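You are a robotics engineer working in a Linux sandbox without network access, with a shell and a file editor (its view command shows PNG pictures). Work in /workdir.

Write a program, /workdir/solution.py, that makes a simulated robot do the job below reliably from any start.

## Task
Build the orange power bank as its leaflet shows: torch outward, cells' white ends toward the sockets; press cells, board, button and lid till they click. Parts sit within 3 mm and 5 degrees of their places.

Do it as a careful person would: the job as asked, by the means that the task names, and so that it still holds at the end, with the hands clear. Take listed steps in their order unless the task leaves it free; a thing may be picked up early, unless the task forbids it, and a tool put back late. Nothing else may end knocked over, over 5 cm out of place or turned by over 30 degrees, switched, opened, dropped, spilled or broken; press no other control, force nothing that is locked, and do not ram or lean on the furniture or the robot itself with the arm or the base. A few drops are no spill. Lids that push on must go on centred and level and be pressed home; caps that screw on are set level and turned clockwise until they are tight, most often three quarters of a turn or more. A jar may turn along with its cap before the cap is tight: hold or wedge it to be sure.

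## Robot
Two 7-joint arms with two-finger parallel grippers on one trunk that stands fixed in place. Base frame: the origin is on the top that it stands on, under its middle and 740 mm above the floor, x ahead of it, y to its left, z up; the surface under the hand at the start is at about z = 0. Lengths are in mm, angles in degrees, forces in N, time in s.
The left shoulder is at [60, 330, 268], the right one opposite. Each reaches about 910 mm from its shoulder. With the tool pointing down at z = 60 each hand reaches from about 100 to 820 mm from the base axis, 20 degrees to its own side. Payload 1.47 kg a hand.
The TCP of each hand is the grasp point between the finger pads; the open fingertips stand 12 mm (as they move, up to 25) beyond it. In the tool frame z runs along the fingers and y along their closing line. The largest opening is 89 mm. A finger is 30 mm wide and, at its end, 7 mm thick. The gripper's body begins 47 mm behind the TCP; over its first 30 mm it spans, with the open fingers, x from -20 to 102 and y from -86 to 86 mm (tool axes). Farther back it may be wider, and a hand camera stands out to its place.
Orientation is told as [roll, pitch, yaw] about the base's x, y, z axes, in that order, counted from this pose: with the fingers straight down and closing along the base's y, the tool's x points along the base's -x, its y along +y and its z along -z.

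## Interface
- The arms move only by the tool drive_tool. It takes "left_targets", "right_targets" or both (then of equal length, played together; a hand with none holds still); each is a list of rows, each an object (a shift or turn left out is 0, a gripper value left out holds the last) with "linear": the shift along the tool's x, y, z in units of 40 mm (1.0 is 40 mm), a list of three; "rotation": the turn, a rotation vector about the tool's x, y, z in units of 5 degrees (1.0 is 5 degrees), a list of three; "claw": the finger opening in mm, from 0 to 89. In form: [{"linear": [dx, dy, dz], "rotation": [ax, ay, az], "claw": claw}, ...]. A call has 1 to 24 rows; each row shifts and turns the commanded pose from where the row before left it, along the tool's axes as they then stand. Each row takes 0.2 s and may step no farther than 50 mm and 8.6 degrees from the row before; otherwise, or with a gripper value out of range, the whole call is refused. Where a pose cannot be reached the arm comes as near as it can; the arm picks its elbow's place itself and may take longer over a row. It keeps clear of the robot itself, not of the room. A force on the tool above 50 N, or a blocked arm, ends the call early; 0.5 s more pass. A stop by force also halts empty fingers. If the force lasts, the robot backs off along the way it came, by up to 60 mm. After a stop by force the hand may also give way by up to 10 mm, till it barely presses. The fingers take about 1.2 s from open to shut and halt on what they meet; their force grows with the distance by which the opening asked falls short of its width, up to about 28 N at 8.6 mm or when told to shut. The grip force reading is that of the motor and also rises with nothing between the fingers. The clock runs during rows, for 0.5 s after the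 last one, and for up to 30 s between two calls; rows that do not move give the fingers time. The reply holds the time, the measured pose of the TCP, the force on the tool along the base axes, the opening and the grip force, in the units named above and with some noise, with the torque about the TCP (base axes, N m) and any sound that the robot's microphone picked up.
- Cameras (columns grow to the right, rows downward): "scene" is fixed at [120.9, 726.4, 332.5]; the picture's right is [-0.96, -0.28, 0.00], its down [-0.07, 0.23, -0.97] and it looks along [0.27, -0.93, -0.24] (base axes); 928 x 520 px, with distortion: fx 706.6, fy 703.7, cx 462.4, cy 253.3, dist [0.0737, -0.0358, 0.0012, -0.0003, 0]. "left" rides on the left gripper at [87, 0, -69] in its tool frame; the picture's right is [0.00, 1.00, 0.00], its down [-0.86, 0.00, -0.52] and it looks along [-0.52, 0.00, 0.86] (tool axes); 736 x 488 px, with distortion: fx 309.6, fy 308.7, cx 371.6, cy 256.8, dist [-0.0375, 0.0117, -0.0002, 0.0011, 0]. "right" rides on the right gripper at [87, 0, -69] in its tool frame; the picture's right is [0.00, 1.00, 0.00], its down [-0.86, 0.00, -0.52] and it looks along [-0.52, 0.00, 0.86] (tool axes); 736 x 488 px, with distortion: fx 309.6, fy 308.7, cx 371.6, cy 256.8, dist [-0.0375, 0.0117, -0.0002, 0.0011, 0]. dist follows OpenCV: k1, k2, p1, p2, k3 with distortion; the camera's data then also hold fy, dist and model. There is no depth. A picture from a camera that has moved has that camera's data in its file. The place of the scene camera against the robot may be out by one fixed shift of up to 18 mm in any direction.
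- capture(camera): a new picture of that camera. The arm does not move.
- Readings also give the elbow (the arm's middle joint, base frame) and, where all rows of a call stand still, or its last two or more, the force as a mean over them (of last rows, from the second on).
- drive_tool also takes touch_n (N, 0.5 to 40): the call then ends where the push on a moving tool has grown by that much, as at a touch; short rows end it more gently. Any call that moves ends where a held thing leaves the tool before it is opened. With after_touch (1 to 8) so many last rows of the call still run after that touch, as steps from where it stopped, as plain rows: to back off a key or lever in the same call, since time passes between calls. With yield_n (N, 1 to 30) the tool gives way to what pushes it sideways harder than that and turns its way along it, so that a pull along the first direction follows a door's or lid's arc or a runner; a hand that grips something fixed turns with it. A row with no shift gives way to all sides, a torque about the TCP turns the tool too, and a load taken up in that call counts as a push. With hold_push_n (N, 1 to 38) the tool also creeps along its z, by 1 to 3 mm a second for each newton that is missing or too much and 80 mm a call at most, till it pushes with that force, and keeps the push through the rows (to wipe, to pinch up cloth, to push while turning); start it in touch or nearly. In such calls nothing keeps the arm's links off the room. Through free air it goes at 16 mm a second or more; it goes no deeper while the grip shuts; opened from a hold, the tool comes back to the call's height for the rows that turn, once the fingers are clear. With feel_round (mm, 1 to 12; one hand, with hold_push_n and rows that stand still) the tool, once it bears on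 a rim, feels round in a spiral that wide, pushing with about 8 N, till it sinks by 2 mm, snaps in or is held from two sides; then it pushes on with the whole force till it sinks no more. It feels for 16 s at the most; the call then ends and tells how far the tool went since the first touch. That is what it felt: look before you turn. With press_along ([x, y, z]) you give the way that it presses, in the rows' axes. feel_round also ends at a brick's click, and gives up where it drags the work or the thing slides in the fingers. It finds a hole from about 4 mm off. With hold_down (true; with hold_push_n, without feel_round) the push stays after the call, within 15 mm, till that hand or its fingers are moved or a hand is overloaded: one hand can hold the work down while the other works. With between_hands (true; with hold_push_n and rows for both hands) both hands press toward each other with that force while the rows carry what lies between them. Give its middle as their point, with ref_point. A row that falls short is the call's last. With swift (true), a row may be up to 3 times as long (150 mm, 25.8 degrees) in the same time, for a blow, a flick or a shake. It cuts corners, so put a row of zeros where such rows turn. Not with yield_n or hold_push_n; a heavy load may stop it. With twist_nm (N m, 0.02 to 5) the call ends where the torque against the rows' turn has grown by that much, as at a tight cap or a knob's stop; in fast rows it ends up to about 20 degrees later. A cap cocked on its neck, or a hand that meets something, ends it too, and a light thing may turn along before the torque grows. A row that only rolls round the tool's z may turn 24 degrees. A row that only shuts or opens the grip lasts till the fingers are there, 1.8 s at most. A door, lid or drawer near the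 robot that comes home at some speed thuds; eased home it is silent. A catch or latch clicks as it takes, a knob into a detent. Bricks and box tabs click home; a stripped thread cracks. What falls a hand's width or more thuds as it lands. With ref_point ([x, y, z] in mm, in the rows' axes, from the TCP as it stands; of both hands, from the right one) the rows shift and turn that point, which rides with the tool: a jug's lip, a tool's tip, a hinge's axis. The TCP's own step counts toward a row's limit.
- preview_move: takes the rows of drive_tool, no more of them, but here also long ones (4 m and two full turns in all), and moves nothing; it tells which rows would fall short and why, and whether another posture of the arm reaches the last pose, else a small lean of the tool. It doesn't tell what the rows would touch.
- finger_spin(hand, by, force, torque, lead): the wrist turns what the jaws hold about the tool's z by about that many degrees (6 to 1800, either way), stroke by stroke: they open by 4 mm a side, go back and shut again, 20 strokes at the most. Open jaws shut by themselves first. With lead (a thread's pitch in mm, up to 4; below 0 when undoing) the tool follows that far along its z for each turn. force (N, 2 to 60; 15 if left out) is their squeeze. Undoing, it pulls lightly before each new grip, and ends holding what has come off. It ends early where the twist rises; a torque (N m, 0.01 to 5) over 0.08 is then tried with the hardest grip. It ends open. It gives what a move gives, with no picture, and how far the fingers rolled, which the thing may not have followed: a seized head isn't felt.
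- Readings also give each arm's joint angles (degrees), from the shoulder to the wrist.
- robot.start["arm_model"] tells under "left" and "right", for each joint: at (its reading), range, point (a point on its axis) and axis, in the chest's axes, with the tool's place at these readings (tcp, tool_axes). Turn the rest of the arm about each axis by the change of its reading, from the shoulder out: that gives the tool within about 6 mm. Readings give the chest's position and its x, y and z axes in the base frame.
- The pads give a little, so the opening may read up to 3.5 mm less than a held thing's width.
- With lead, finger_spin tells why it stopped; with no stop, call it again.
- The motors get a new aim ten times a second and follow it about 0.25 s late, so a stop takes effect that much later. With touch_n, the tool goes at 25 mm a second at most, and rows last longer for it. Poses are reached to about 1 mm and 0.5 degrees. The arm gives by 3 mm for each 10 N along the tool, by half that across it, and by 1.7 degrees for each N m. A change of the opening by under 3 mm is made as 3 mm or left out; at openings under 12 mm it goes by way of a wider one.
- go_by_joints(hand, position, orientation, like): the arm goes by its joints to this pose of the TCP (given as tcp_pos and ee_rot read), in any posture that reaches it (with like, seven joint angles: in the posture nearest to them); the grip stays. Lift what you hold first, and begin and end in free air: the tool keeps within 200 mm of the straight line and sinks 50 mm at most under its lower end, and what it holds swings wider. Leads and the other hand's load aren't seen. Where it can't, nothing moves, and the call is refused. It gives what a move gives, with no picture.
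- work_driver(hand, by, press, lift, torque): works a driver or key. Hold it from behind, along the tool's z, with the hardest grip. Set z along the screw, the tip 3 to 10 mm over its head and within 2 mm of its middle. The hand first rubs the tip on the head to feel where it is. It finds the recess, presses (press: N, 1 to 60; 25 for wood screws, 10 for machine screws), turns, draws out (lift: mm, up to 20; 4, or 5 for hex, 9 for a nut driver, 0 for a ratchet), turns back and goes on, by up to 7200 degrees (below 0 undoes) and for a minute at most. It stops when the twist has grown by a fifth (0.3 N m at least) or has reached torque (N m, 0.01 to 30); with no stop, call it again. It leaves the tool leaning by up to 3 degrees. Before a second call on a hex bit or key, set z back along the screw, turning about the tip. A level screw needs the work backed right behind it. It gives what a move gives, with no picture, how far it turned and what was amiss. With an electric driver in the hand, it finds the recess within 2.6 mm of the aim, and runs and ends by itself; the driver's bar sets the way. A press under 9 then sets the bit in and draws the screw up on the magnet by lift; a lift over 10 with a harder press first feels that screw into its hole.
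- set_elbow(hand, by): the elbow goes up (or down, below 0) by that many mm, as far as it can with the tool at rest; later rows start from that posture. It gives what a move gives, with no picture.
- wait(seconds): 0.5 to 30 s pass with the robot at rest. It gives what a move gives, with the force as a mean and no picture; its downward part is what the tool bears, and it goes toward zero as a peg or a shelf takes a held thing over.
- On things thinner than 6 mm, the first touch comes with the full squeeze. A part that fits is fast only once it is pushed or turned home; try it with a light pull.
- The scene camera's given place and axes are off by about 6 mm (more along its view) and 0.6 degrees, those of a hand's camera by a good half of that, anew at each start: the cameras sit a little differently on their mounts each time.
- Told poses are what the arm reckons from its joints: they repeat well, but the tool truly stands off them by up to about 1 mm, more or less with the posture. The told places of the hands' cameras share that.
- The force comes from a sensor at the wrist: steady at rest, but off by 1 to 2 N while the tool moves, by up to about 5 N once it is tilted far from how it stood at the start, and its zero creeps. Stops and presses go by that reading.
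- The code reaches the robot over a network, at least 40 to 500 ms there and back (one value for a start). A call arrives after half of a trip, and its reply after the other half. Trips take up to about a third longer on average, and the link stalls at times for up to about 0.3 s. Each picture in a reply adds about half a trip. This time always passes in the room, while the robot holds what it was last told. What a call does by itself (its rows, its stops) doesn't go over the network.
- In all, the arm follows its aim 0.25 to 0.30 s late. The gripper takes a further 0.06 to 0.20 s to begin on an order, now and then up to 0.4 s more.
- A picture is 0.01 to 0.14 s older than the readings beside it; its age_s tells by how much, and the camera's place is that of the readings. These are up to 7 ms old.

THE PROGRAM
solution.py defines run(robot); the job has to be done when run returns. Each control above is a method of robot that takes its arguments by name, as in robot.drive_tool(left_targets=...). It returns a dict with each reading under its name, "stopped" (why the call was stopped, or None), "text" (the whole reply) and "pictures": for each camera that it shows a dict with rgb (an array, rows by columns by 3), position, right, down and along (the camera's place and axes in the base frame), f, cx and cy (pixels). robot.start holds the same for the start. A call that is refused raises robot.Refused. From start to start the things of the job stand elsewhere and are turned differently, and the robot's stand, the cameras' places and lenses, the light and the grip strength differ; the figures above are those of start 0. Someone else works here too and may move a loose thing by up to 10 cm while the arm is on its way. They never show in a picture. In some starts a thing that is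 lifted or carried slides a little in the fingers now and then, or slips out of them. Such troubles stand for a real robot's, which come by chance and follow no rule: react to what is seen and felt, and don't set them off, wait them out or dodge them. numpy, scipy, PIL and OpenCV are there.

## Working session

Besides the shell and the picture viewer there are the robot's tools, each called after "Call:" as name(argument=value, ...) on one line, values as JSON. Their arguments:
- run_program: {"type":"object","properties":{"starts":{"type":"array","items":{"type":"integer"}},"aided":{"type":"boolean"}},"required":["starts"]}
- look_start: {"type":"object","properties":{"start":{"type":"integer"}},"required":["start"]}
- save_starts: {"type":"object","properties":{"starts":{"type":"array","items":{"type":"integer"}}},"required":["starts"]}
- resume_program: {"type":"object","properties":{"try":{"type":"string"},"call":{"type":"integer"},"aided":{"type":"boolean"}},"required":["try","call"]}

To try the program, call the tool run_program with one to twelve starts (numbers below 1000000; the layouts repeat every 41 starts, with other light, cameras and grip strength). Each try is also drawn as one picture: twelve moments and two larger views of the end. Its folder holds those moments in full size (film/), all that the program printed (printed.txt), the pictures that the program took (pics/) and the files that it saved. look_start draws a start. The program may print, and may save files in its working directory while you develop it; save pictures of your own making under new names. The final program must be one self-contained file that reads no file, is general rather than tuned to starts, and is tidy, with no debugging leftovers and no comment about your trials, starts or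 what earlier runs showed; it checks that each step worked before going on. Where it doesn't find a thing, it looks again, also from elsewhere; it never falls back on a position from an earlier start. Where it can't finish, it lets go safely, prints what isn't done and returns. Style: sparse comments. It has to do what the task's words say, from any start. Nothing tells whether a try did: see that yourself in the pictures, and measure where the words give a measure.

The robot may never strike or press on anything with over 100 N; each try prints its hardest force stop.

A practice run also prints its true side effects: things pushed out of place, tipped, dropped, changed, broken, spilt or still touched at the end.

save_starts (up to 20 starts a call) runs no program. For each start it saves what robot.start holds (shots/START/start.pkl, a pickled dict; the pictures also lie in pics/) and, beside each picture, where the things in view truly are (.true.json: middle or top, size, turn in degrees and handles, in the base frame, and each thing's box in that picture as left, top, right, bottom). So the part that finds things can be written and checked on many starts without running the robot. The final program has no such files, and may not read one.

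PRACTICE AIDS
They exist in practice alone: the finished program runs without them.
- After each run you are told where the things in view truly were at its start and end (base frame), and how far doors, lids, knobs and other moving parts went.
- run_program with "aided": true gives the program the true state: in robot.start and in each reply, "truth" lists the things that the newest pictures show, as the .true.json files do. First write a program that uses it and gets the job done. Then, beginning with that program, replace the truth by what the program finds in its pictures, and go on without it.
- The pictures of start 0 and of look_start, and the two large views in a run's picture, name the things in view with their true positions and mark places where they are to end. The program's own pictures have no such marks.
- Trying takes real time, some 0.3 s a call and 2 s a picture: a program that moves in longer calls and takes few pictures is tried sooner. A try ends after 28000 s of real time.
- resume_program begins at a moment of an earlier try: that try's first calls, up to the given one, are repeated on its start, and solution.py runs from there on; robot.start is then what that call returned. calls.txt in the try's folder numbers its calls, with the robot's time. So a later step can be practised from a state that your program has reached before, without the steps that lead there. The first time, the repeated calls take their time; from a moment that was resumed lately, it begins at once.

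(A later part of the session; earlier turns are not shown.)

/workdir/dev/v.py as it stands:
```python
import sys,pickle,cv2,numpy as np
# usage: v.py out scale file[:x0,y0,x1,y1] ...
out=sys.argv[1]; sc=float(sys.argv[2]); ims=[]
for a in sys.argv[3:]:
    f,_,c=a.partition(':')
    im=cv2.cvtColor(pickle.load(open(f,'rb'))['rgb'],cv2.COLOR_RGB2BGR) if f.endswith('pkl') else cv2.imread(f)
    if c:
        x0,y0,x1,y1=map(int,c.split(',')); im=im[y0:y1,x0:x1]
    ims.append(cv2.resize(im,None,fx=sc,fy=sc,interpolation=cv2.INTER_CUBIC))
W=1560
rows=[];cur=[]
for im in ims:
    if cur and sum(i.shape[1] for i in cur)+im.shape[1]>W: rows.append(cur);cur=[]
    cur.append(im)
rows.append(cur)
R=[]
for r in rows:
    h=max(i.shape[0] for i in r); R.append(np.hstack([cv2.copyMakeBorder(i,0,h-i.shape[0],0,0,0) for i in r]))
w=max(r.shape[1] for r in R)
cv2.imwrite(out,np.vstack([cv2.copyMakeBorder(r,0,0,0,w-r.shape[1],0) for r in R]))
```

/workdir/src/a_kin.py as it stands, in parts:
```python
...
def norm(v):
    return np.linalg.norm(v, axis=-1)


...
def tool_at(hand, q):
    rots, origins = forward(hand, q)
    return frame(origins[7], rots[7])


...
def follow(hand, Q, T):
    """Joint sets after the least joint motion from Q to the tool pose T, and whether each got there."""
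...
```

View /workdir/runs/010_start18/film.png

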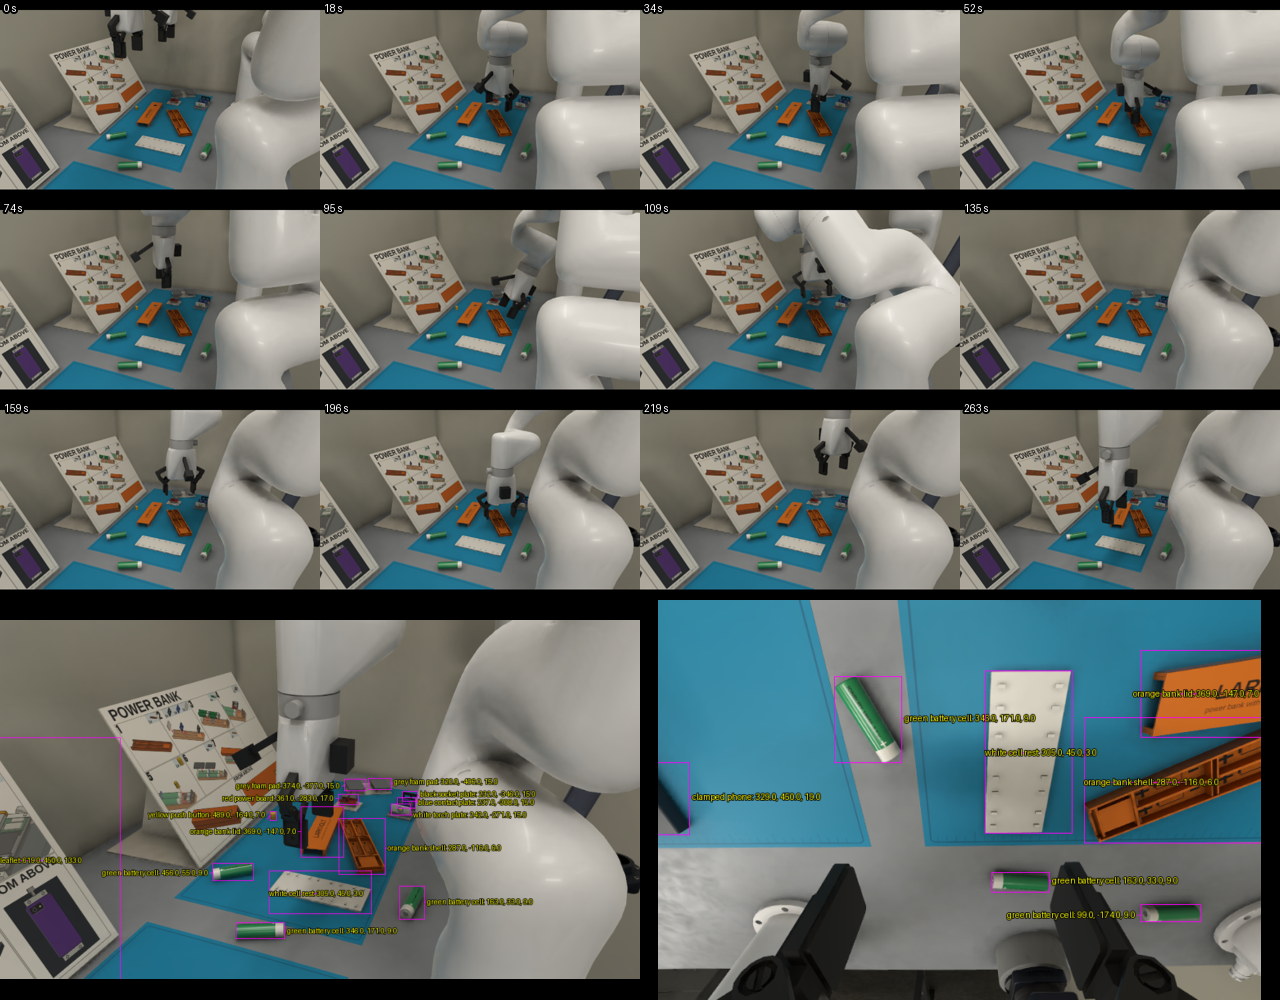

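```bash
cd /workdir; cat > dev/drift.py <<'E'
exec(open('src/a_kin.py').read())
import re,glob,sys
np.set_printoptions(precision=0,suppress=True,linewidth=200)
for f in sys.argv[1:]:
    last={}
    for l in open(f):
        m=re.match(r'#(\d+) (\w+) (left|right) .*q=(\[[^\]]*\])',l)
        if not m: continue
        h=m[3]; q=np.array(eval(m[4]))
        if m[2]=='drive_tool' and h in last:
            p,ok=follow(h,last[h],tool_at(h,q))
            d=norm(tool_at(h,q)[:3,3]-tool_at(h,last[h])[:3,3])
            if d>5: print(m[1],h[0],'%3.0f'%d,last[h],'->',q,'dev',q-p[0])
        last[h]=q
E
python3 dev/drift.py runs/010_*/log.txt | head -100
```

```text
6 l  50 [  60.    8.    4.  134.   -1.   38. -113.] -> [  60.    2.    4.  132.   -0.   46. -114.] dev [-0.  0.  0. -0. -0.  0.  0.]
10 l  49 [ 61.   8.   3. 134.  -1.  38. -53.] -> [ 60.   2.   3. 131.  -0.  47. -54.] dev [-0.  0.  0. -0. -0.  0.  0.]
14 l  52 [ 62.   8.   2. 134.  -0.  38.   6.] -> [ 62.   2.   2. 131.   0.  47.   6.] dev [-0.  0.  0. -0. -0.  0.  0.]
18 l  50 [ 63.   8.   1. 134.   0.  38.  66.] -> [ 62.   2.   1. 132.  -0.  46.  66.] dev [-1.  0.  1. -0. -0.  0.  0.]
22 l  50 [ 64.   8.  -0. 134.   0.  38. 126.] -> [ 64.   2.   0. 132.   0.  46. 125.] dev [-0. -0.  0. -0. -0.  0.  0.]
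26 l  49 [   6.   15.   58.  133.  -20.   41. -159.] -> [  -2.    4.   66.  132.   -5.   46. -170.] dev [ 1. -0. -1.  0.  0. -0. -0.]
30 l  52 [ 35.  12.  26. 140. -11.  30. -18.] -> [ 34.   4.  29. 139.  -3.  38. -23.] dev [ 1. -0. -1.  0.  0. -0. -0.]
34 l  51 [ 62.  17.   4. 130.  -2.  33. 158.] -> [ 61.  10.   4. 129.  -1.  40. 158.] dev [-0.  0.  0. -0. -0.  0.  0.]
38 l  50 [  58.   14.    4.  133.   -2.   33. -115.] -> [  57.    7.    5.  131.   -1.   42. -116.] dev [-1.  0.  1. -0. -0.  0.  0.]
42 l  50 [ 68.  11.  -2. 137.   1.  32.  68.] -> [ 68.   5.  -2. 135.  -0.  41.  68.] dev [-1. -0.  1. -0. -0.  0.  0.]
46 l  51 [ 68.   8.  -2. 117.   0.  56. -22.] -> [ 68.   4.  -1. 112.   0.  64. -22.] dev [-1.  0.  1. -0. -0.  0.  0.]
50 l  50 [ 60.  -3.  -4. 129.  -0.  54.  88.] -> [ 60.  -6.  -4. 124.  -0.  62.  88.] dev [-1.  0.  0. -0.  0.  0. -0.]
55 l  51 [  83.   18.  -44.  141. -100.  -30.   62.] -> [  93.   12.  -52.  134. -122.  -32.   87.] dev [ 1.  0. -1.  0.  1. -0. -1.]
59 l  50 [ 101.   32.  -59.  128. -107.  -41.  -98.] -> [ 109.   29.  -68.  124. -117.  -46.  -87.] dev [ 1.  1. -1.  0.  1. -1. -1.]
63 l  49 [112.  11. -37. 141. -38.  30. 111.] -> [113.   2. -36. 140. -38.  40. 109.] dev [-1. -0.  1. -0. -0.  0.  0.]
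83 r  51 [  54.  -12.    0.  157.    0.   35. -128.] -> [  54.  -20.    0.  154.    0.   46. -128.] dev [-0. -0.  0. -0.  0.  0. -0.]
87 r  51 [ 15. -15.  40. 156.  16.  36. 160.] -> [ 18. -24.  37. 153.  19.  48. 157.] dev [ 0.  0. -0.  0. -0. -0.  0.]
91 r  51 [ 46. -12.   8. 157.   3.  35. 109.] -> [ 46. -20.   8. 153.   4.  46. 109.] dev [-0. -0.  0. -0.  0.  0. -0.]
95 r  50 [ 52. -12.   1. 156.   0.  35.  51.] -> [ 52. -19.   2. 153.   1.  46.  51.] dev [-0. -0.  0. -0.  0.  0. -0.]
99 r  51 [ 54. -11.   0. 157.  -0.  35.  -8.] -> [ 53. -19.   0. 153.   0.  46.  -8.] dev [-0. -0.  0. -0.  0.  0. -0.]
103 r  51 [ 54. -12.  -0. 157.  -0.  35. -68.] -> [ 54. -19.  -0. 153.  -0.  46. -68.] dev [-0.  0.  0.  0.  0. -0. -0.]
110 r  50 [107.   0. -51. 154.  -0.  26. 145.] -> [102. -13. -47. 152. -15.  38. 155.] dev [-8.  2.  8.  0.  5. -1. -3.]
114 r  50 [ 56.  -6.  -5. 162.  -1.  25. -40.] -> [ 55. -17.  -4. 160.  -3.  37. -39.] dev [-1.  0.  1.  0.  0. -0. -0.]
118 r  50 [  65.   -3.  -14.  155.   -1.   28. -130.] -> [  64.  -12.  -13.  154.   -5.   38. -127.] dev [-1.  0.  1.  0.  0. -0. -0.]
122 r  50 [ 49.  -7.   8. 160.   2.  27.  53.] -> [ 52. -17.   4. 158.   3.  38.  53.] dev [ 3.  0. -3.  0. -2. -0.  1.]
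126 r  50 [ 15. -40.  30. 156.  21.  62. 116.] -> [ 14. -43.  27. 149.  19.  71. 116.] dev [-0. -0.  0. -0.  0.  0. -0.]
130 r  51 [ 47. -13.   4. 140.   1.  53.  18.] -> [ 46. -16.   4. 134.   1.  63.  17.] dev [-0. -0.  0. -0.  0.  0. -0.]
134 r  50 [ 68.  12.  -4. 132. -13.  59. 160.] -> [ 67.   6.  -4. 130. -12.  66. 159.] dev [-0. -0.  0. -0. -0.  0.  0.]
138 r  51 [ 55.   4.   5. 142. -14.  52. -22.] -> [ 54.  -3.   6. 140. -12.  61. -25.] dev [-0.  0.  0. -0.  0.  0. -0.]
142 r  50 [ 84. -12. -20. 165. -63.  30. 119.] -> [ 86. -25. -18. 165. -51.  41. 108.] dev [ 0. -0. -0. -0. -0.  0.  0.]
6 l  51 [ 61.  21.   0. 115.   0.  44. 158.] -> [ 61.  16.   0. 113.   0.  51. 158.] dev [-0.  0.  0. -0. -0.  0.  0.]
10 l  50 [  57.   21.    5.  116.   -2.   44. -141.] -> [  56.   16.    6.  113.   -2.   51. -141.] dev [-0.  0.  1. -0. -0.  0.  0.]
14 l  51 [ 60.  21.   2. 115.  -1.  44. -82.] -> [ 60.  16.   2. 113.  -1.  51. -81.] dev [-1.  0.  1. -0. -0.  0.  0.]
18 l  51 [ 60.  21.   2. 115.  -1.  44. -21.] -> [ 59.  16.   2. 113.  -1.  51. -22.] dev [-0.  0.  0. -0. -0.  0.  0.]
22 l  49 [ 62.  21.  -1. 115.   0.  44.  37.] -> [ 62.  16.  -0. 113.   0.  51.  38.] dev [-0.  0.  0. -0. -0.  0.  0.]
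26 l  51 [ 60.  21.   2. 115.  -1.  44.  98.] -> [ 60.  16.   2. 113.  -1.  51.  98.] dev [-0.  0.  0. -0. -0.  0.  0.]
30 l  50 [  54.   28.    5.  114.   -4.   39. -112.] -> [  53.   22.    6.  112.   -4.   46. -113.] dev [-0.  0.  1. -0. -0.  0.  0.]
34 l  51 [ 65.  25.  -0. 118.   0.  37.  70.] -> [ 64.  19.  -0. 117.   0.  44.  70.] dev [-0.  0.  0. -0. -0.  0.  0.]
38 l  50 [ 63.  28.  -1. 111.   1.  41. 158.] -> [ 63.  22.  -1. 110.   1.  47. 158.] dev [ 0.  0. -0. -0.  0.  0. -0.]
42 l  49 [ 61.  22.  -0. 120.   0.  38. -23.] -> [ 61.  16.  -0. 119.   0.  44. -23.] dev [-0.  0.  0. -0. -0.  0.  0.]
46 l  51 [  60.    9.    8.  114.   -2.   56. -105.] -> [  60.    6.    8.  109.   -1.   64. -106.] dev [-0.  0.  0. -0. -0.  0.  0.]
50 l  49 [64. 24. -3. 94.  2. 62.  6.] -> [63. 22. -3. 89.  1. 69.  6.] dev [-0. -0.  0. -0. -0.  0.  0.]
54 l  52 [  23.   40.   33.   98.    1.   61. -122.] -> [  22.   36.   35.   96.    2.   67. -122.] dev [-0.  0.  0. -0. -0. -0.  0.]
58 l  50 [ 28.  34.  31. 105.   1.  54.  61.] -> [ 27.  29.  32. 104.   3.  60.  61.] dev [ 0. -0. -0. -0.  0.  0. -0.]
63 l  52 [   1.   56.   78.  121.   99.  -43. -142.] -> [  -2.   55.   85.  117.  107.  -49. -149.] dev [-0.  0.  0.  0. -0. -0.  0.]
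84 r  51 [ 36. -13.   3. 158.   1.  35. -58.] -> [ 36. -21.   3. 155.   2.  46. -58.] dev [ 0.  0. -0.  0. -0. -0.  0.]
88 r  51 [  37.  -14.    2.  159.    1.   35. -118.] -> [  37.  -21.    2.  155.    1.   47. -118.] dev [ 0.  0. -0.  0. -0. -0.  0.]
92 r  51 [-16. -24.  58. 157.  32.  40. 159.] -> [-12. -33.  51. 154.  31.  53. 158.] dev [ 0.  0. -0.  0. -0. -0.  0.]
96 r  51 [ 37. -13.   2. 158.   0.  35. 122.] -> [ 36. -22.   2. 155.   1.  46. 122.] dev [-1. -0.  1. -0.  0.  0. -0.]
100 r  50 [ 37. -13.   2. 158.   1.  35.  62.] -> [ 36. -22.   3. 155.   1.  46.  62.] dev [-0. -0.  0. -0.  0.  0. -0.]
104 r  51 [ 36. -13.   3. 158.   1.  35.   2.] -> [ 36. -21.   2. 155.   2.  46.   1.] dev [-0. -0.  0. -0.  0.  0. -0.]
108 r  50 [  26.   -1.   10.  156.    1.   26. -150.] -> [  22.  -11.   15.  154.    5.   37. -153.] dev [-4. -0.  4. -0.  1.  0. -1.]
112 r  51 [ 34.  -8.   8. 164.   3.  25.  34.] -> [ 34. -19.   7. 162.   5.  37.  32.] dev [ 0.  0. -0.  0. -0. -0.  0.]
116 r  50 [ 40.  -8.  -4. 161.  -1.  27. -60.] -> [ 36. -19.  -0. 160.  -1.  39. -60.] dev [-3.  0.  3.  0.  2. -0. -1.]
120 r  50 [ 39.  -4.   3. 157.   0.  27. 126.] -> [ 43. -14.  -1. 156.  -1.  38. 126.] dev [ 4.  0. -4. -0. -2.  0.  1.]
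124 r  50 [  15.  -42.   28.  158.   21.   63. -159.] -> [  16.  -45.   25.  151.   18.   72. -158.] dev [ 1.  0. -1.  0. -1. -0.  1.]
128 r  50 [  8. -27.  19. 150.  10.  56.  73.] -> [  8. -31.  18. 144.  10.  65.  74.] dev [-0. -0.  0. -0.  0.  0. -0.]
132 r  51 [   2.   13.   28.  133.    5.   58. -158.] -> [   1.    6.   29.  131.    8.   66. -160.] dev [ 0. -0. -0. -0.  0.  0. -0.]
136 r  50 [ 11.   4.  22. 143.  10.  52.  20.] -> [ 11.  -4.  22. 140.  11.  62.  19.] dev [ 0.  0. -0. -0. -0.  0.  0.]
140 r  50 [ 35.   8.  18. 139. -24.  55. 154.] -> [ 35.   0.  18. 138. -19.  62. 150.] dev [ 0.  0. -0. -0.  0.  0. -0.]
6 l  51 [ 64.  18.  -1. 120.   1.  42.   4.] -> [ 63.  13.  -1. 118.   0.  50.   4.] dev [-0. -0.  1. -0. -0.  0.  0.]
10 l  51 [ 63.  18.  -1. 120.   0.  42.  64.] -> [ 63.  13.  -1. 118.   1.  50.  64.] dev [-0.  0.  0. -0. -0.  0.  0.]
14 l  50 [ 63.  18.  -1. 120.   1.  42. 124.] -> [ 64.  12.  -1. 118.  -0.  49. 125.] dev [-0. -0.  0. -0. -0.  0.  0.]
18 l  50 [  21.   24.   43.  119.  -23.   45. -159.] -> [  18.   18.   47.  118.  -17.   51. -164.] dev [ 0. -0. -0. -0.  0. -0. -0.]
22 l  50 [  60.   18.    3.  120.   -1.   42. -114.] -> [  59.   13.    4.  118.   -1.   50. -115.] dev [-1.  0.  1. -0. -0.  0.  0.]
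26 l  50 [ 64.  18.  -2. 120.   1.  42. -56.] -> [ 64.  13.  -1. 118.   0.  49. -56.] dev [-1. -0.  1. -0. -0.  0.  0.]
30 l  51 [ 64.  23.   1. 121.  -1.  36.  98.] -> [ 64.  17.   2. 120.  -0.  43.  97.] dev [-0.  0.  0. -0. -0.  0.  0.]
34 l  49 [ 60.  23.  -0. 121.   0.  36. -88.] -> [ 59.  17.   0. 120.  -0.  43. -88.] dev [-1.  0.  1. -0. -0.  0.  0.]
38 l  51 [ 63.  19.  -1. 126.   0.  36.   4.] -> [ 63.  13.  -0. 124.   0.  43.   5.] dev [-0.  0.  0. -0. -0.  0.  0.]
42 l  49 [  31.   29.   32.  116.  -23.   42. -160.] -> [  28.   23.   36.  114.  -18.   48. -163.] dev [-0.  0.  0. -0. -0.  0.  0.]
46 l  51 [ 50.   9.   7. 115.  -2.  56.  89.] -> [ 49.   6.   7. 110.  -0.  64.  88.] dev [-0.  0.  0. -0. -0.  0.  0.]
53 l  50 [  88.    1.  -21.  125.    0.   54. -142.] -> [  87.   -3.  -20.  120.   -1.   62. -141.] dev [-1.  0.  1. -0.  0.  0. -0.]
57 l  50 [ 85.  27. -12. 113. -24.  51. 124.] -> [ 86.  21. -11. 112. -24.  57. 122.] dev [-0. -0.  0. -0. -0.  0.  0.]
61 l  50 [ 89.  25. -21. 117. -16.  45. -67.] -> [ 89.  19. -21. 116. -17.  52. -67.] dev [-1. -0.  1. -0. -0.  0.  0.]
67 l  49 [  34.   53.   41.   78.  -27.   86. -160.] -> [  33.   49.   43.   76.  -25.   91. -161.] dev [ 0.  0. -0. -0.  0.  0. -0.]
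87 r  51 [ 40. -14.   2. 159.   1.  35. 100.] -> [ 40. -22.   3. 155.   1.  46. 100.] dev [-0. -0.  0. -0.  0.  0. -0.]
91 r  51 [ 40. -14.   2. 159.   1.  35.  40.] -> [ 40. -22.   3. 155.   1.  46.  40.] dev [-0. -0.  0. -0.  0.  0. -0.]
95 r  50 [ 41. -14.   2. 159.   0.  35. -20.] -> [ 41. -22.   2. 156.   1.  46. -20.] dev [-0. -0.  0. -0.  0.  0. -0.]
99 r  50 [ 42. -14.   2. 158.   0.  35. -79.] -> [ 42. -22.   1. 156.   1.  46. -80.] dev [-0. -0.  0. -0.  0.  0. -0.]
103 r  50 [  43.  -14.    0.  159.    0.   35. -140.] -> [  43.  -22.    0.  156.    0.   46. -139.] dev [ 0.  0. -0.  0. -0. -0.  0.]
107 r  50 [ 40. -14.   3. 159.   1.  35. 159.] -> [ 42. -22.   1. 156.   1.  46. 160.] dev [ 2.  0. -2.  0. -1. -0.  1.]
111 r  51 [ 46.  -9.  -3. 165.  -1.  25.  13.] -> [ 46. -21.  -2. 163.  -2.  37.  13.] dev [-0. -0.  0. -0.  0.  0. -0.]
116 r  43 [ 123.   -6.  -83.  155.  -12.   26. -162.] -> [  98.  -17.  -59.  154.  -25.   37. -152.] dev [ 6. -2. -7. -0. -5.  1.  3.]
120 r  50 [ 57.  -6. -12. 159.  -3.  27. 106.] -> [ 56. -16. -10. 157.  -4.  39. 108.] dev [-1.  0.  1.  0.  0. -0. -0.]
124 r  51 [ 46.  -7.  -7. 160.  -2.  27. -81.] -> [ 42. -18.  -3. 159.  -2.  39. -82.] dev [-4.  0.  4.  0.  2. -0. -2.]
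128 r  49 [ 36. -15.   5. 141.   1.  54.   8.] -> [ 36. -18.   5. 136.   2.  62.   7.] dev [-0. -0.  0. -0.  0.  0. -0.]
132 r  50 [  22.  -34.   29.  153.   19.   59. -115.] -> [  23.  -38.   26.  147.   16.   69. -114.] dev [ 1.  0. -0.  0. -0. -0.  0.]
139 r  50 [ 136.   51. -106.  173.  -79.  -48.   92.] -> [ 140.   57. -119.  167.  -99.  -54.  107.] dev [-3.  5.  2.  0.  3. -5. -1.]
143 r  50 [ 126.   45. -100.  160.  -92.  -44.  -78.] -> [ 131.   51. -112.  156. -105.  -53.  -66.] dev [-1.  2.  1.  0.  2. -2. -1.]
149 r  50 [  44.   -6.  -20.  157.   39.   38. -130.] -> [  41.  -16.  -18.  156.   28.   46. -119.] dev [-2.  0.  2. -0.  1.  0. -0.]
```

```bash
cd /workdir; R=runs/010_start13; python3 dev/v.py /tmp/a.png 1 $R/cal_left_1.pkl $R/cal_left_6.pkl $R/cal_right_8.pkl $R/cal_right_12.pkl $R/fin_left_70.pkl $R/fin_left_15.pkl
```

```text
(no output)
```

View /tmp/a.png

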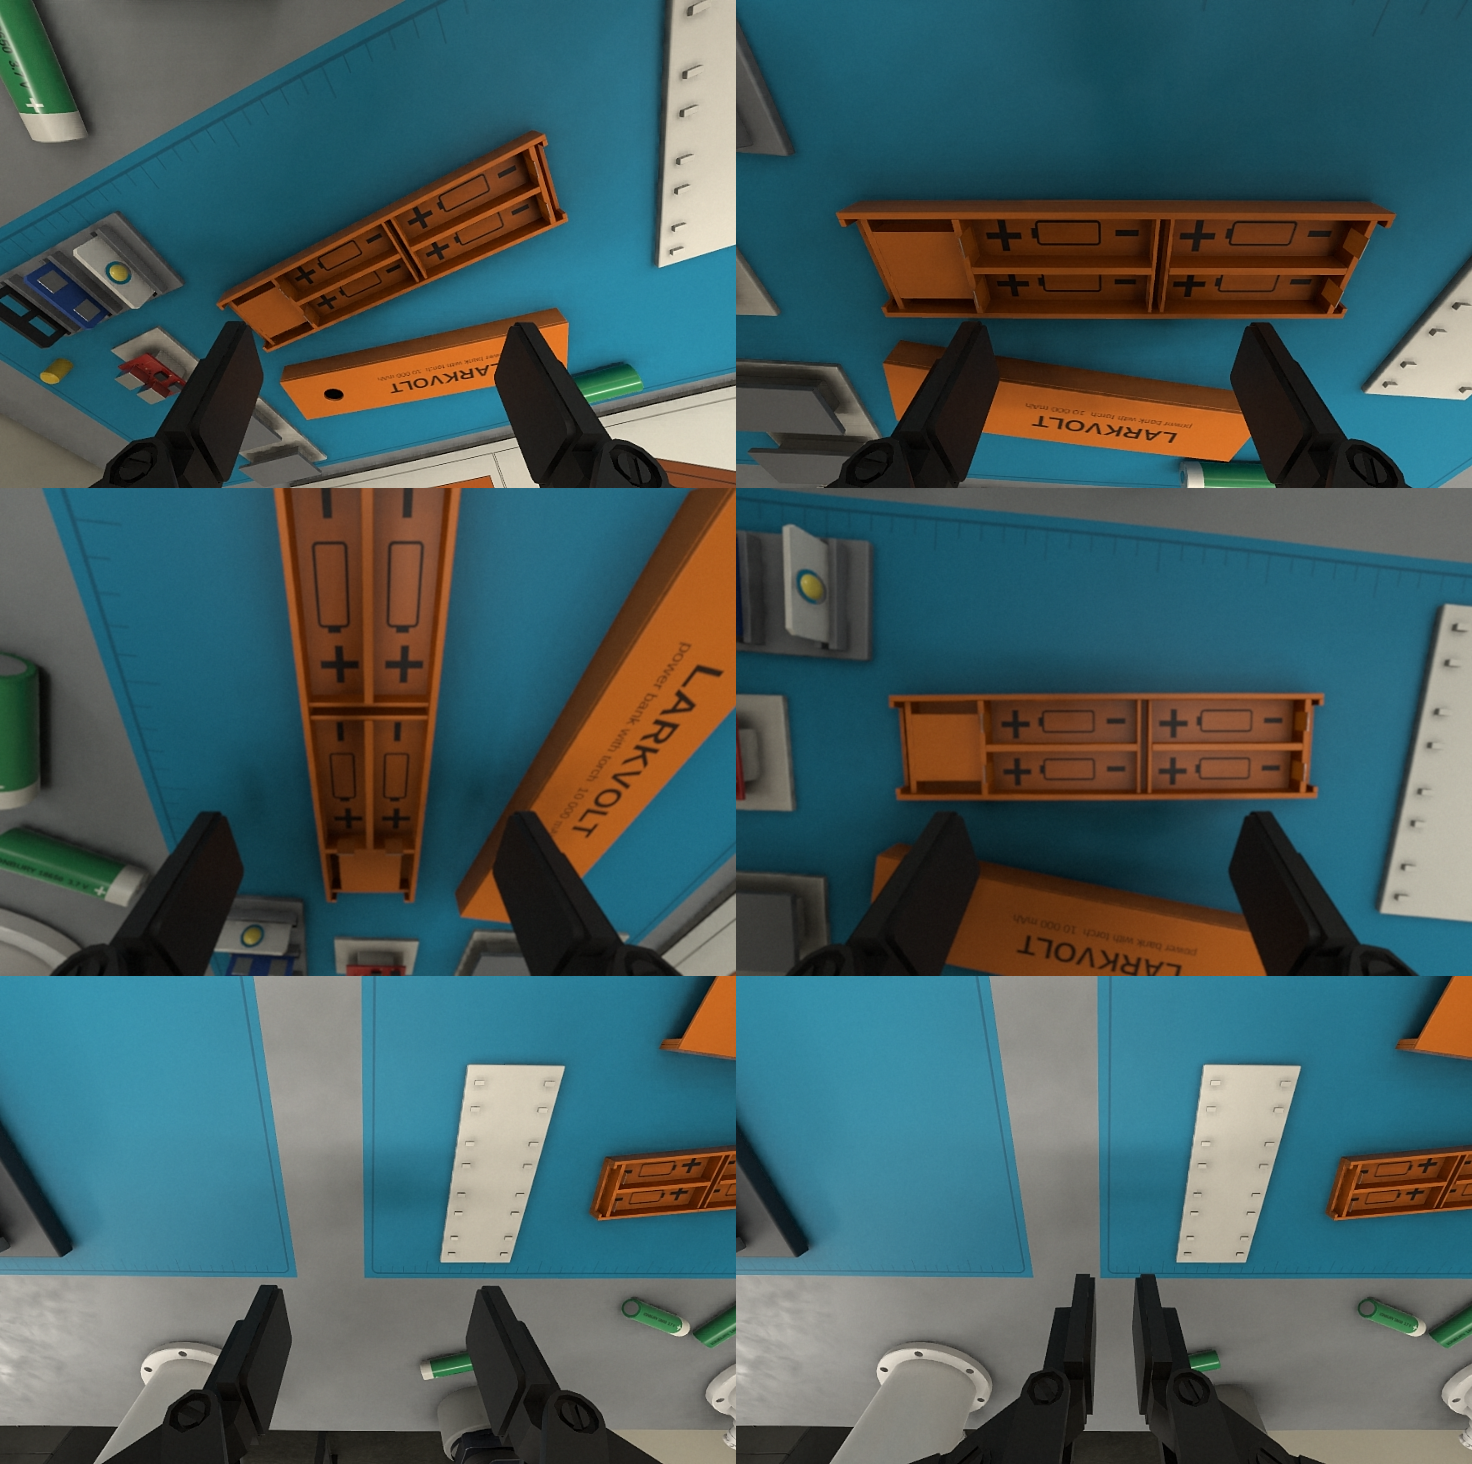

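```bash
cd /workdir; R=runs/010_start13; python3 dev/v.py /tmp/a.png 4.5 $R/cal_left_6.pkl:90,185,260,330 $R/cal_left_6.pkl:510,185,680,330  $R/cal_left_7.pkl:70,185,240,330 $R/cal_left_7.pkl:490,185,660,330
```

```text
(no output)
```

View /tmp/a.png

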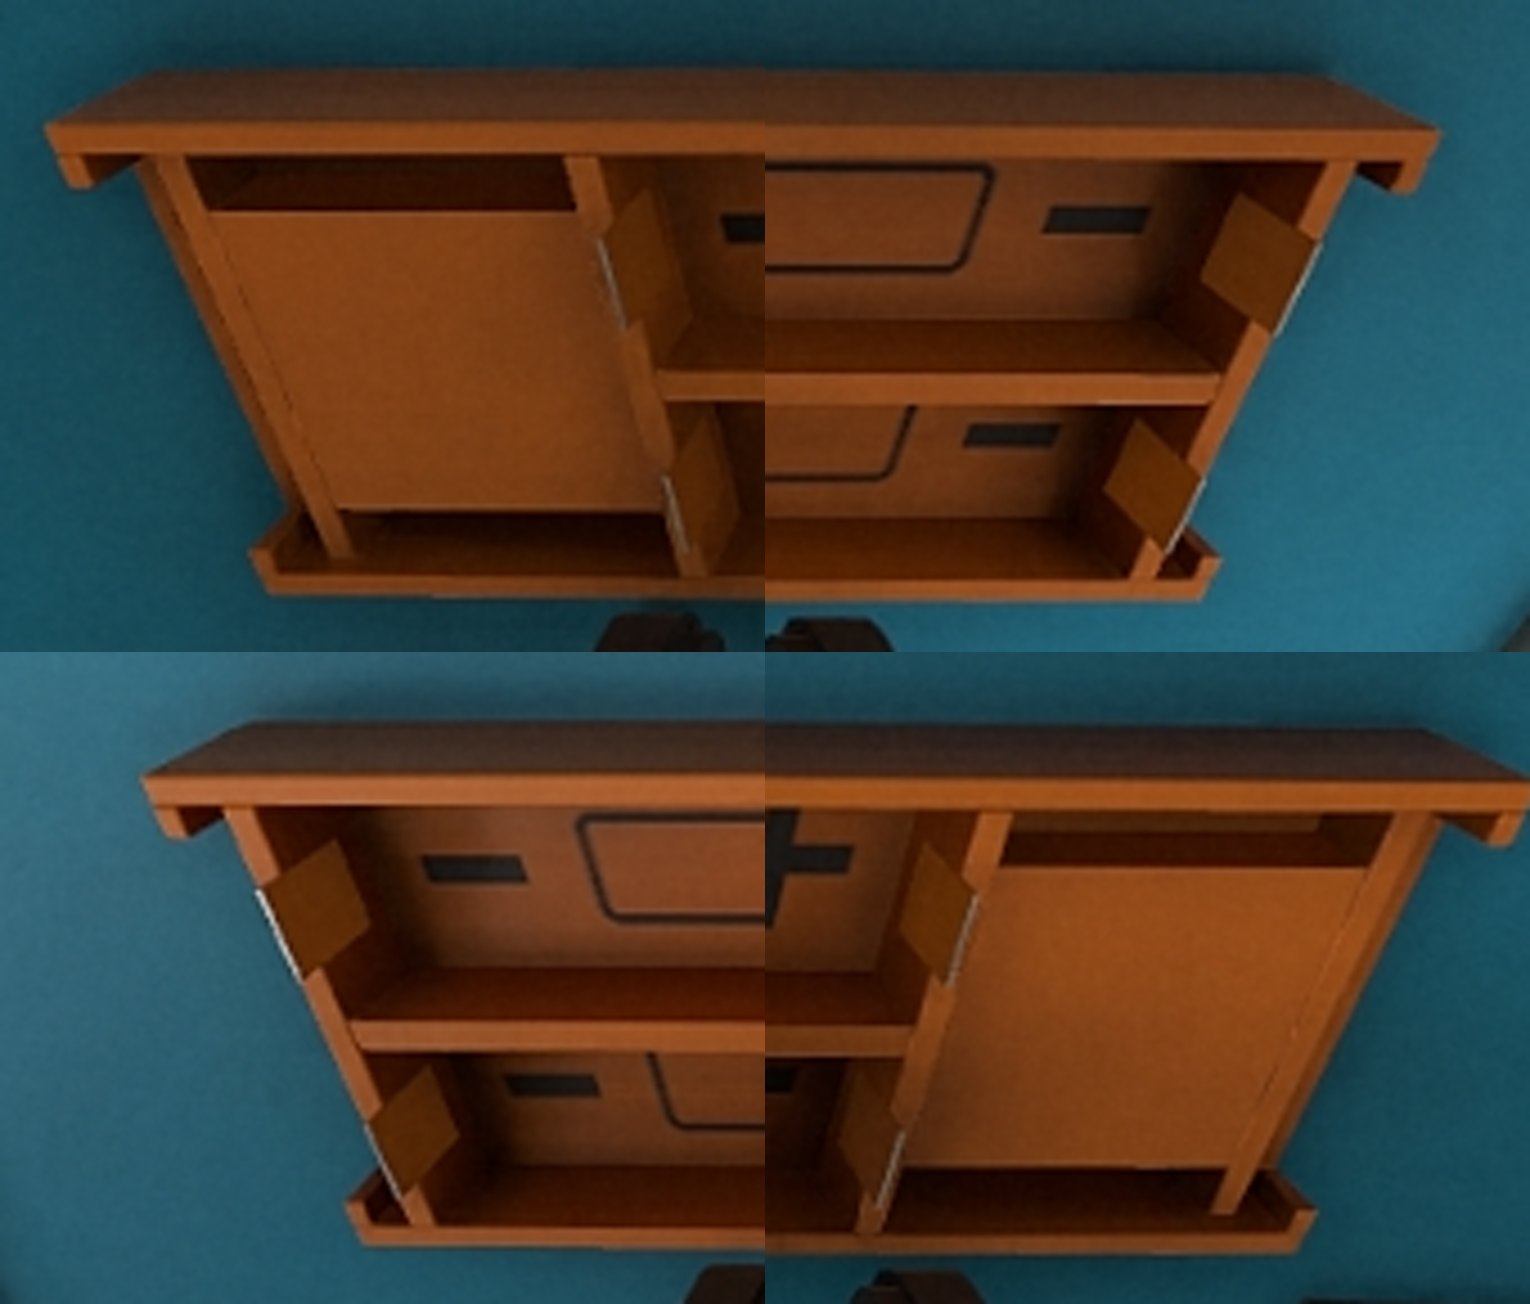

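```bash
cd /workdir; R=runs/010_start13; python3 - <<'E'
import pickle,cv2,numpy as np
ims=[]
for w,x0 in ((89,100),(50,190),(15,270)):
    im=pickle.load(open(f'runs/010_start13/fin_left_{w}.pkl','rb'))['rgb'][285:488,x0:x0+172]
    im=(255*(im/255.)**0.5).astype('u1'); ims.append(cv2.resize(im,None,fx=3,fy=3,interpolation=cv2.INTER_CUBIC))
r1=np.hstack(ims); ims=[]
for w,x0 in ((89,470),(50,400),(3,290)):
    im=pickle.load(open(f'runs/010_start12/fin_left_{w}.pkl','rb'))['rgb'][285:488,x0:x0+172]
    im=(255*(im/255.)**0.5).astype('u1'); ims.append(cv2.resize(im,None,fx=3,fy=3,interpolation=cv2.INTER_CUBIC))
cv2.imwrite('/tmp/a.png',np.vstack([r1,np.hstack(ims)])[...,::-1])
E
python3 dev/v.py /tmp/b.png 2 runs/007_start5/g_side0.pkl runs/007_start5/g_side89.pkl
```

```text
(no output)
```

View /tmp/a.png

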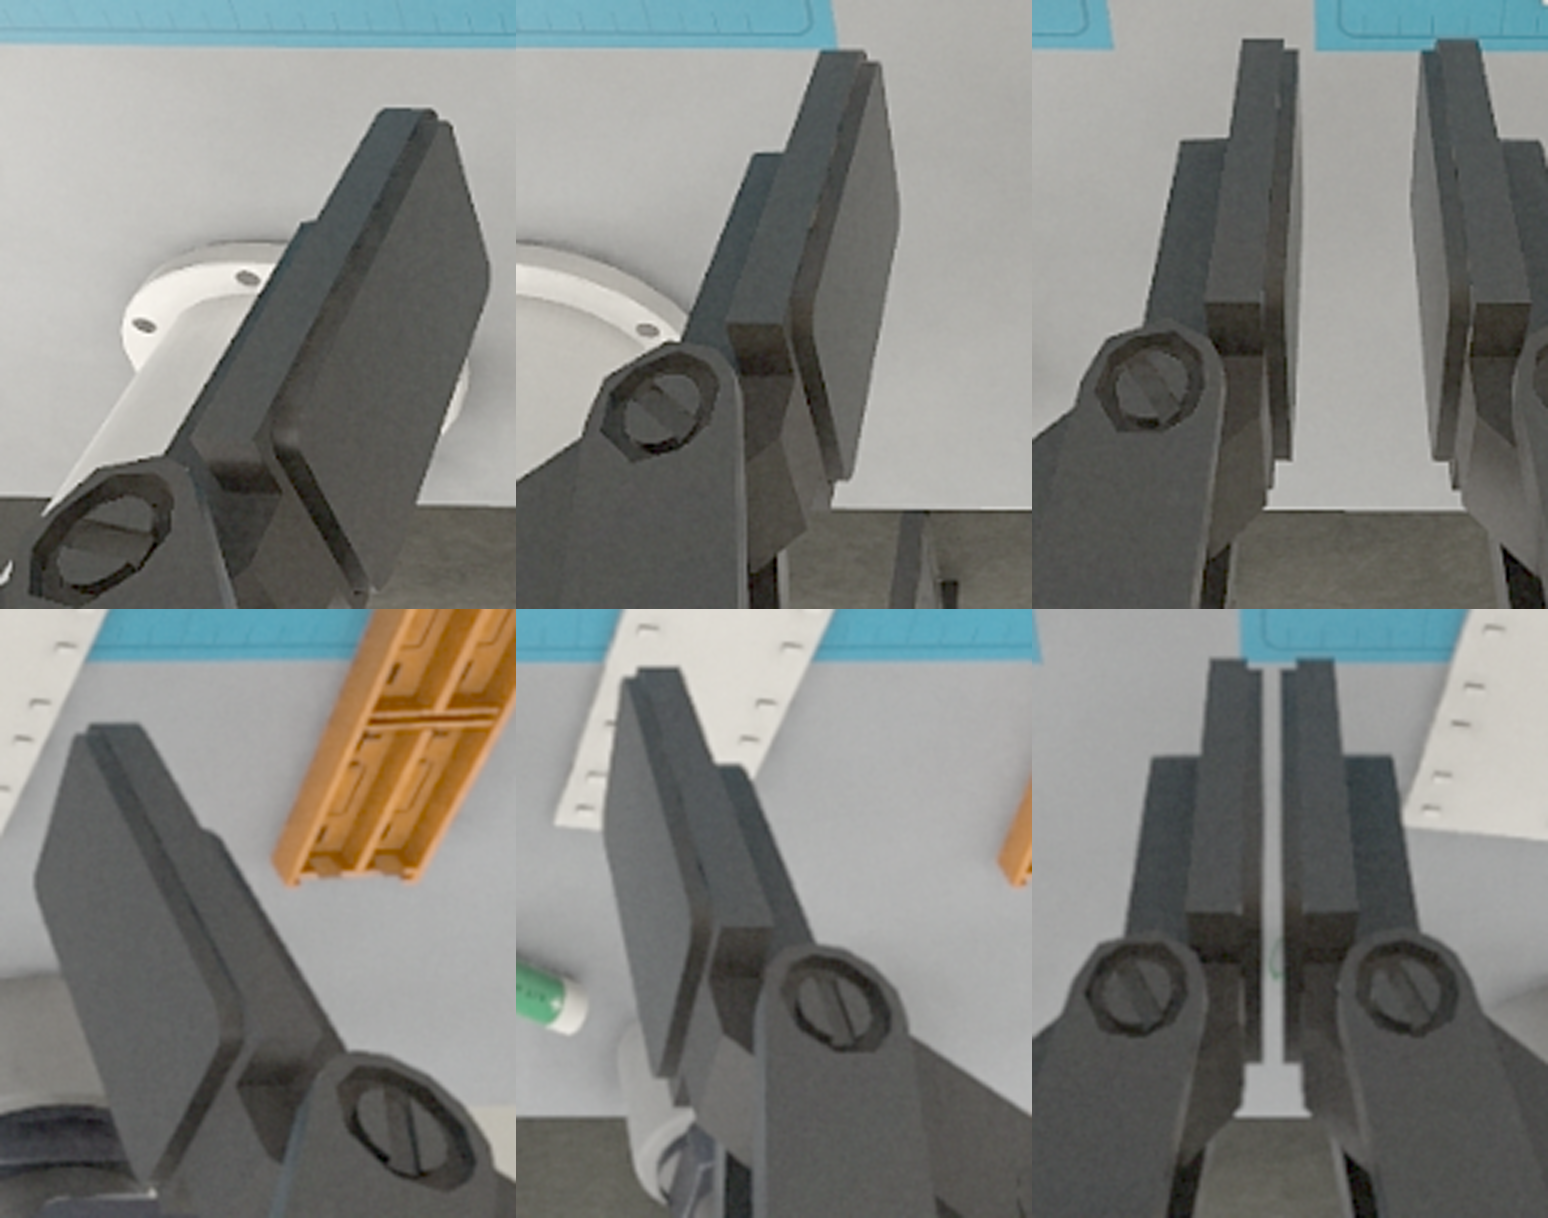

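```bash
cd /workdir; python3 - <<'E'
import pickle,numpy as np
from scipy.spatial.transform import Rotation as Ro
np.set_printoptions(precision=4,suppress=True,linewidth=200)
for f in ['runs/010_start13/cal_left_%d.pkl'%i for i in (0,1,2,3,4,12)]+['runs/010_start12/cal_right_%d.pkl'%i for i in (0,1,2,3,4,12)]:
    p=pickle.load(open(f,'rb')); h='left' if 'left' in f else 'right'; s=p['state']
    R=Ro.from_euler('xyz',s[h+'_ee_rot'],degrees=True).as_matrix()@np.diag([-1,1,-1])
    C=np.array([p['right'],p['down'],p['along']]).T
    print(p['position'],p['along'],R.T@(np.array(p['position'])-s[h+'_tcp_pos']),(R.T@C)[:,2],(R.T@C)[:,0],p['age_s'])
print({k:v for k,v in p.items() if k not in('rgb','state')})
E
```

```text
[300.1 -43.1 151. ] [ 0.0525 -0.5155 -0.8553] [ 86.381   -0.3798 -68.8503] [-0.5167 -0.0002  0.8562] [0.0009 1.     0.0007] 0.026
[228.2 -94.6 151. ] [ 0.473  -0.2107 -0.8555] [ 87.1092  -0.4917 -68.6514] [-0.5163  0.0005  0.8564] [ 0.0002  1.     -0.0005] 0.047
[ 237.6 -181.2  151.3] [ 0.4165  0.3023 -0.8574] [ 87.1365   0.0375 -68.7963] [-0.5176  0.0015  0.8556] [ 0.0008  1.     -0.0014] 0.029
[ 317.6 -217.4  151.5] [-0.0538  0.5151 -0.8554] [ 86.9666   0.1229 -68.7003] [-0.5179  0.0003  0.8554] [ 0.0002  1.     -0.0002] 0.021
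[ 389.1 -165.6  151.4] [-0.4739  0.2104 -0.8551] [ 86.8424   0.2369 -68.7   ] [-0.5185 -0.0004  0.8551] [0.0008 1.     0.001 ] 0.026
[ 292.8 -131.9  154.2] [ 0.1059  0.0111 -0.9943] [ 86.9004  -0.0078 -68.8224] [-0.5167 -0.      0.8561] [0.0002 1.     0.0001] 0.022
[167.9 -68.  152. ] [ 0.5158  0.018  -0.8565] [ 85.056   -0.2801 -69.6   ] [-0.5161  0.0009  0.8565] [0.0017 1.     0.    ] 0.03
[ 215.2 -142.7  151.5] [ 0.237   0.4576 -0.857 ] [ 86.4182  -1.3946 -69.3546] [-0.5168  0.0008  0.8561] [ 0.001   1.0001 -0.0003] 0.039
[ 302.2 -139.8  151.7] [-0.2752  0.4402 -0.8547] [ 87.6378  -1.1425 -69.5512] [-0.5177  0.0007  0.8556] [ 0.0012  1.     -0.0001] 0.02
[343.4 -62.2 151.9] [-0.5189 -0.0188 -0.8546] [ 88.023    0.2764 -69.4537] [-0.5177  0.0007  0.8555] [ 0.0014  1.     -0.    ] 0.035
[296.1  12.1 151.4] [-0.2406 -0.4565 -0.8565] [ 87.2002   1.3124 -69.2457] [-0.5175 -0.0005  0.8556] [0.0018 1.     0.0017] 0.044
[256.2 -81.1 155.4] [-0.0065  0.1051 -0.9945] [ 87.2143  -1.8627 -69.2457] [-0.5172  0.0012  0.8559] [0.0024 1.     0.0001] 0.043
{'position': array([256.2, -81.1, 155.4]), 'right': array([-0.9993, -0.0381,  0.0025]), 'down': array([-0.0376,  0.9937,  0.1053]), 'along': array([-0.0065,  0.1051, -0.9945]), 'f': 309.6, 'cx': 371.6, 'cy': 256.8, 'fy': 308.7, 'dist': array([-0.0375,  0.0117, -0.0002,  0.0011,  0.    ]), 'model': 'radial', 'age_s': 0.043}
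```

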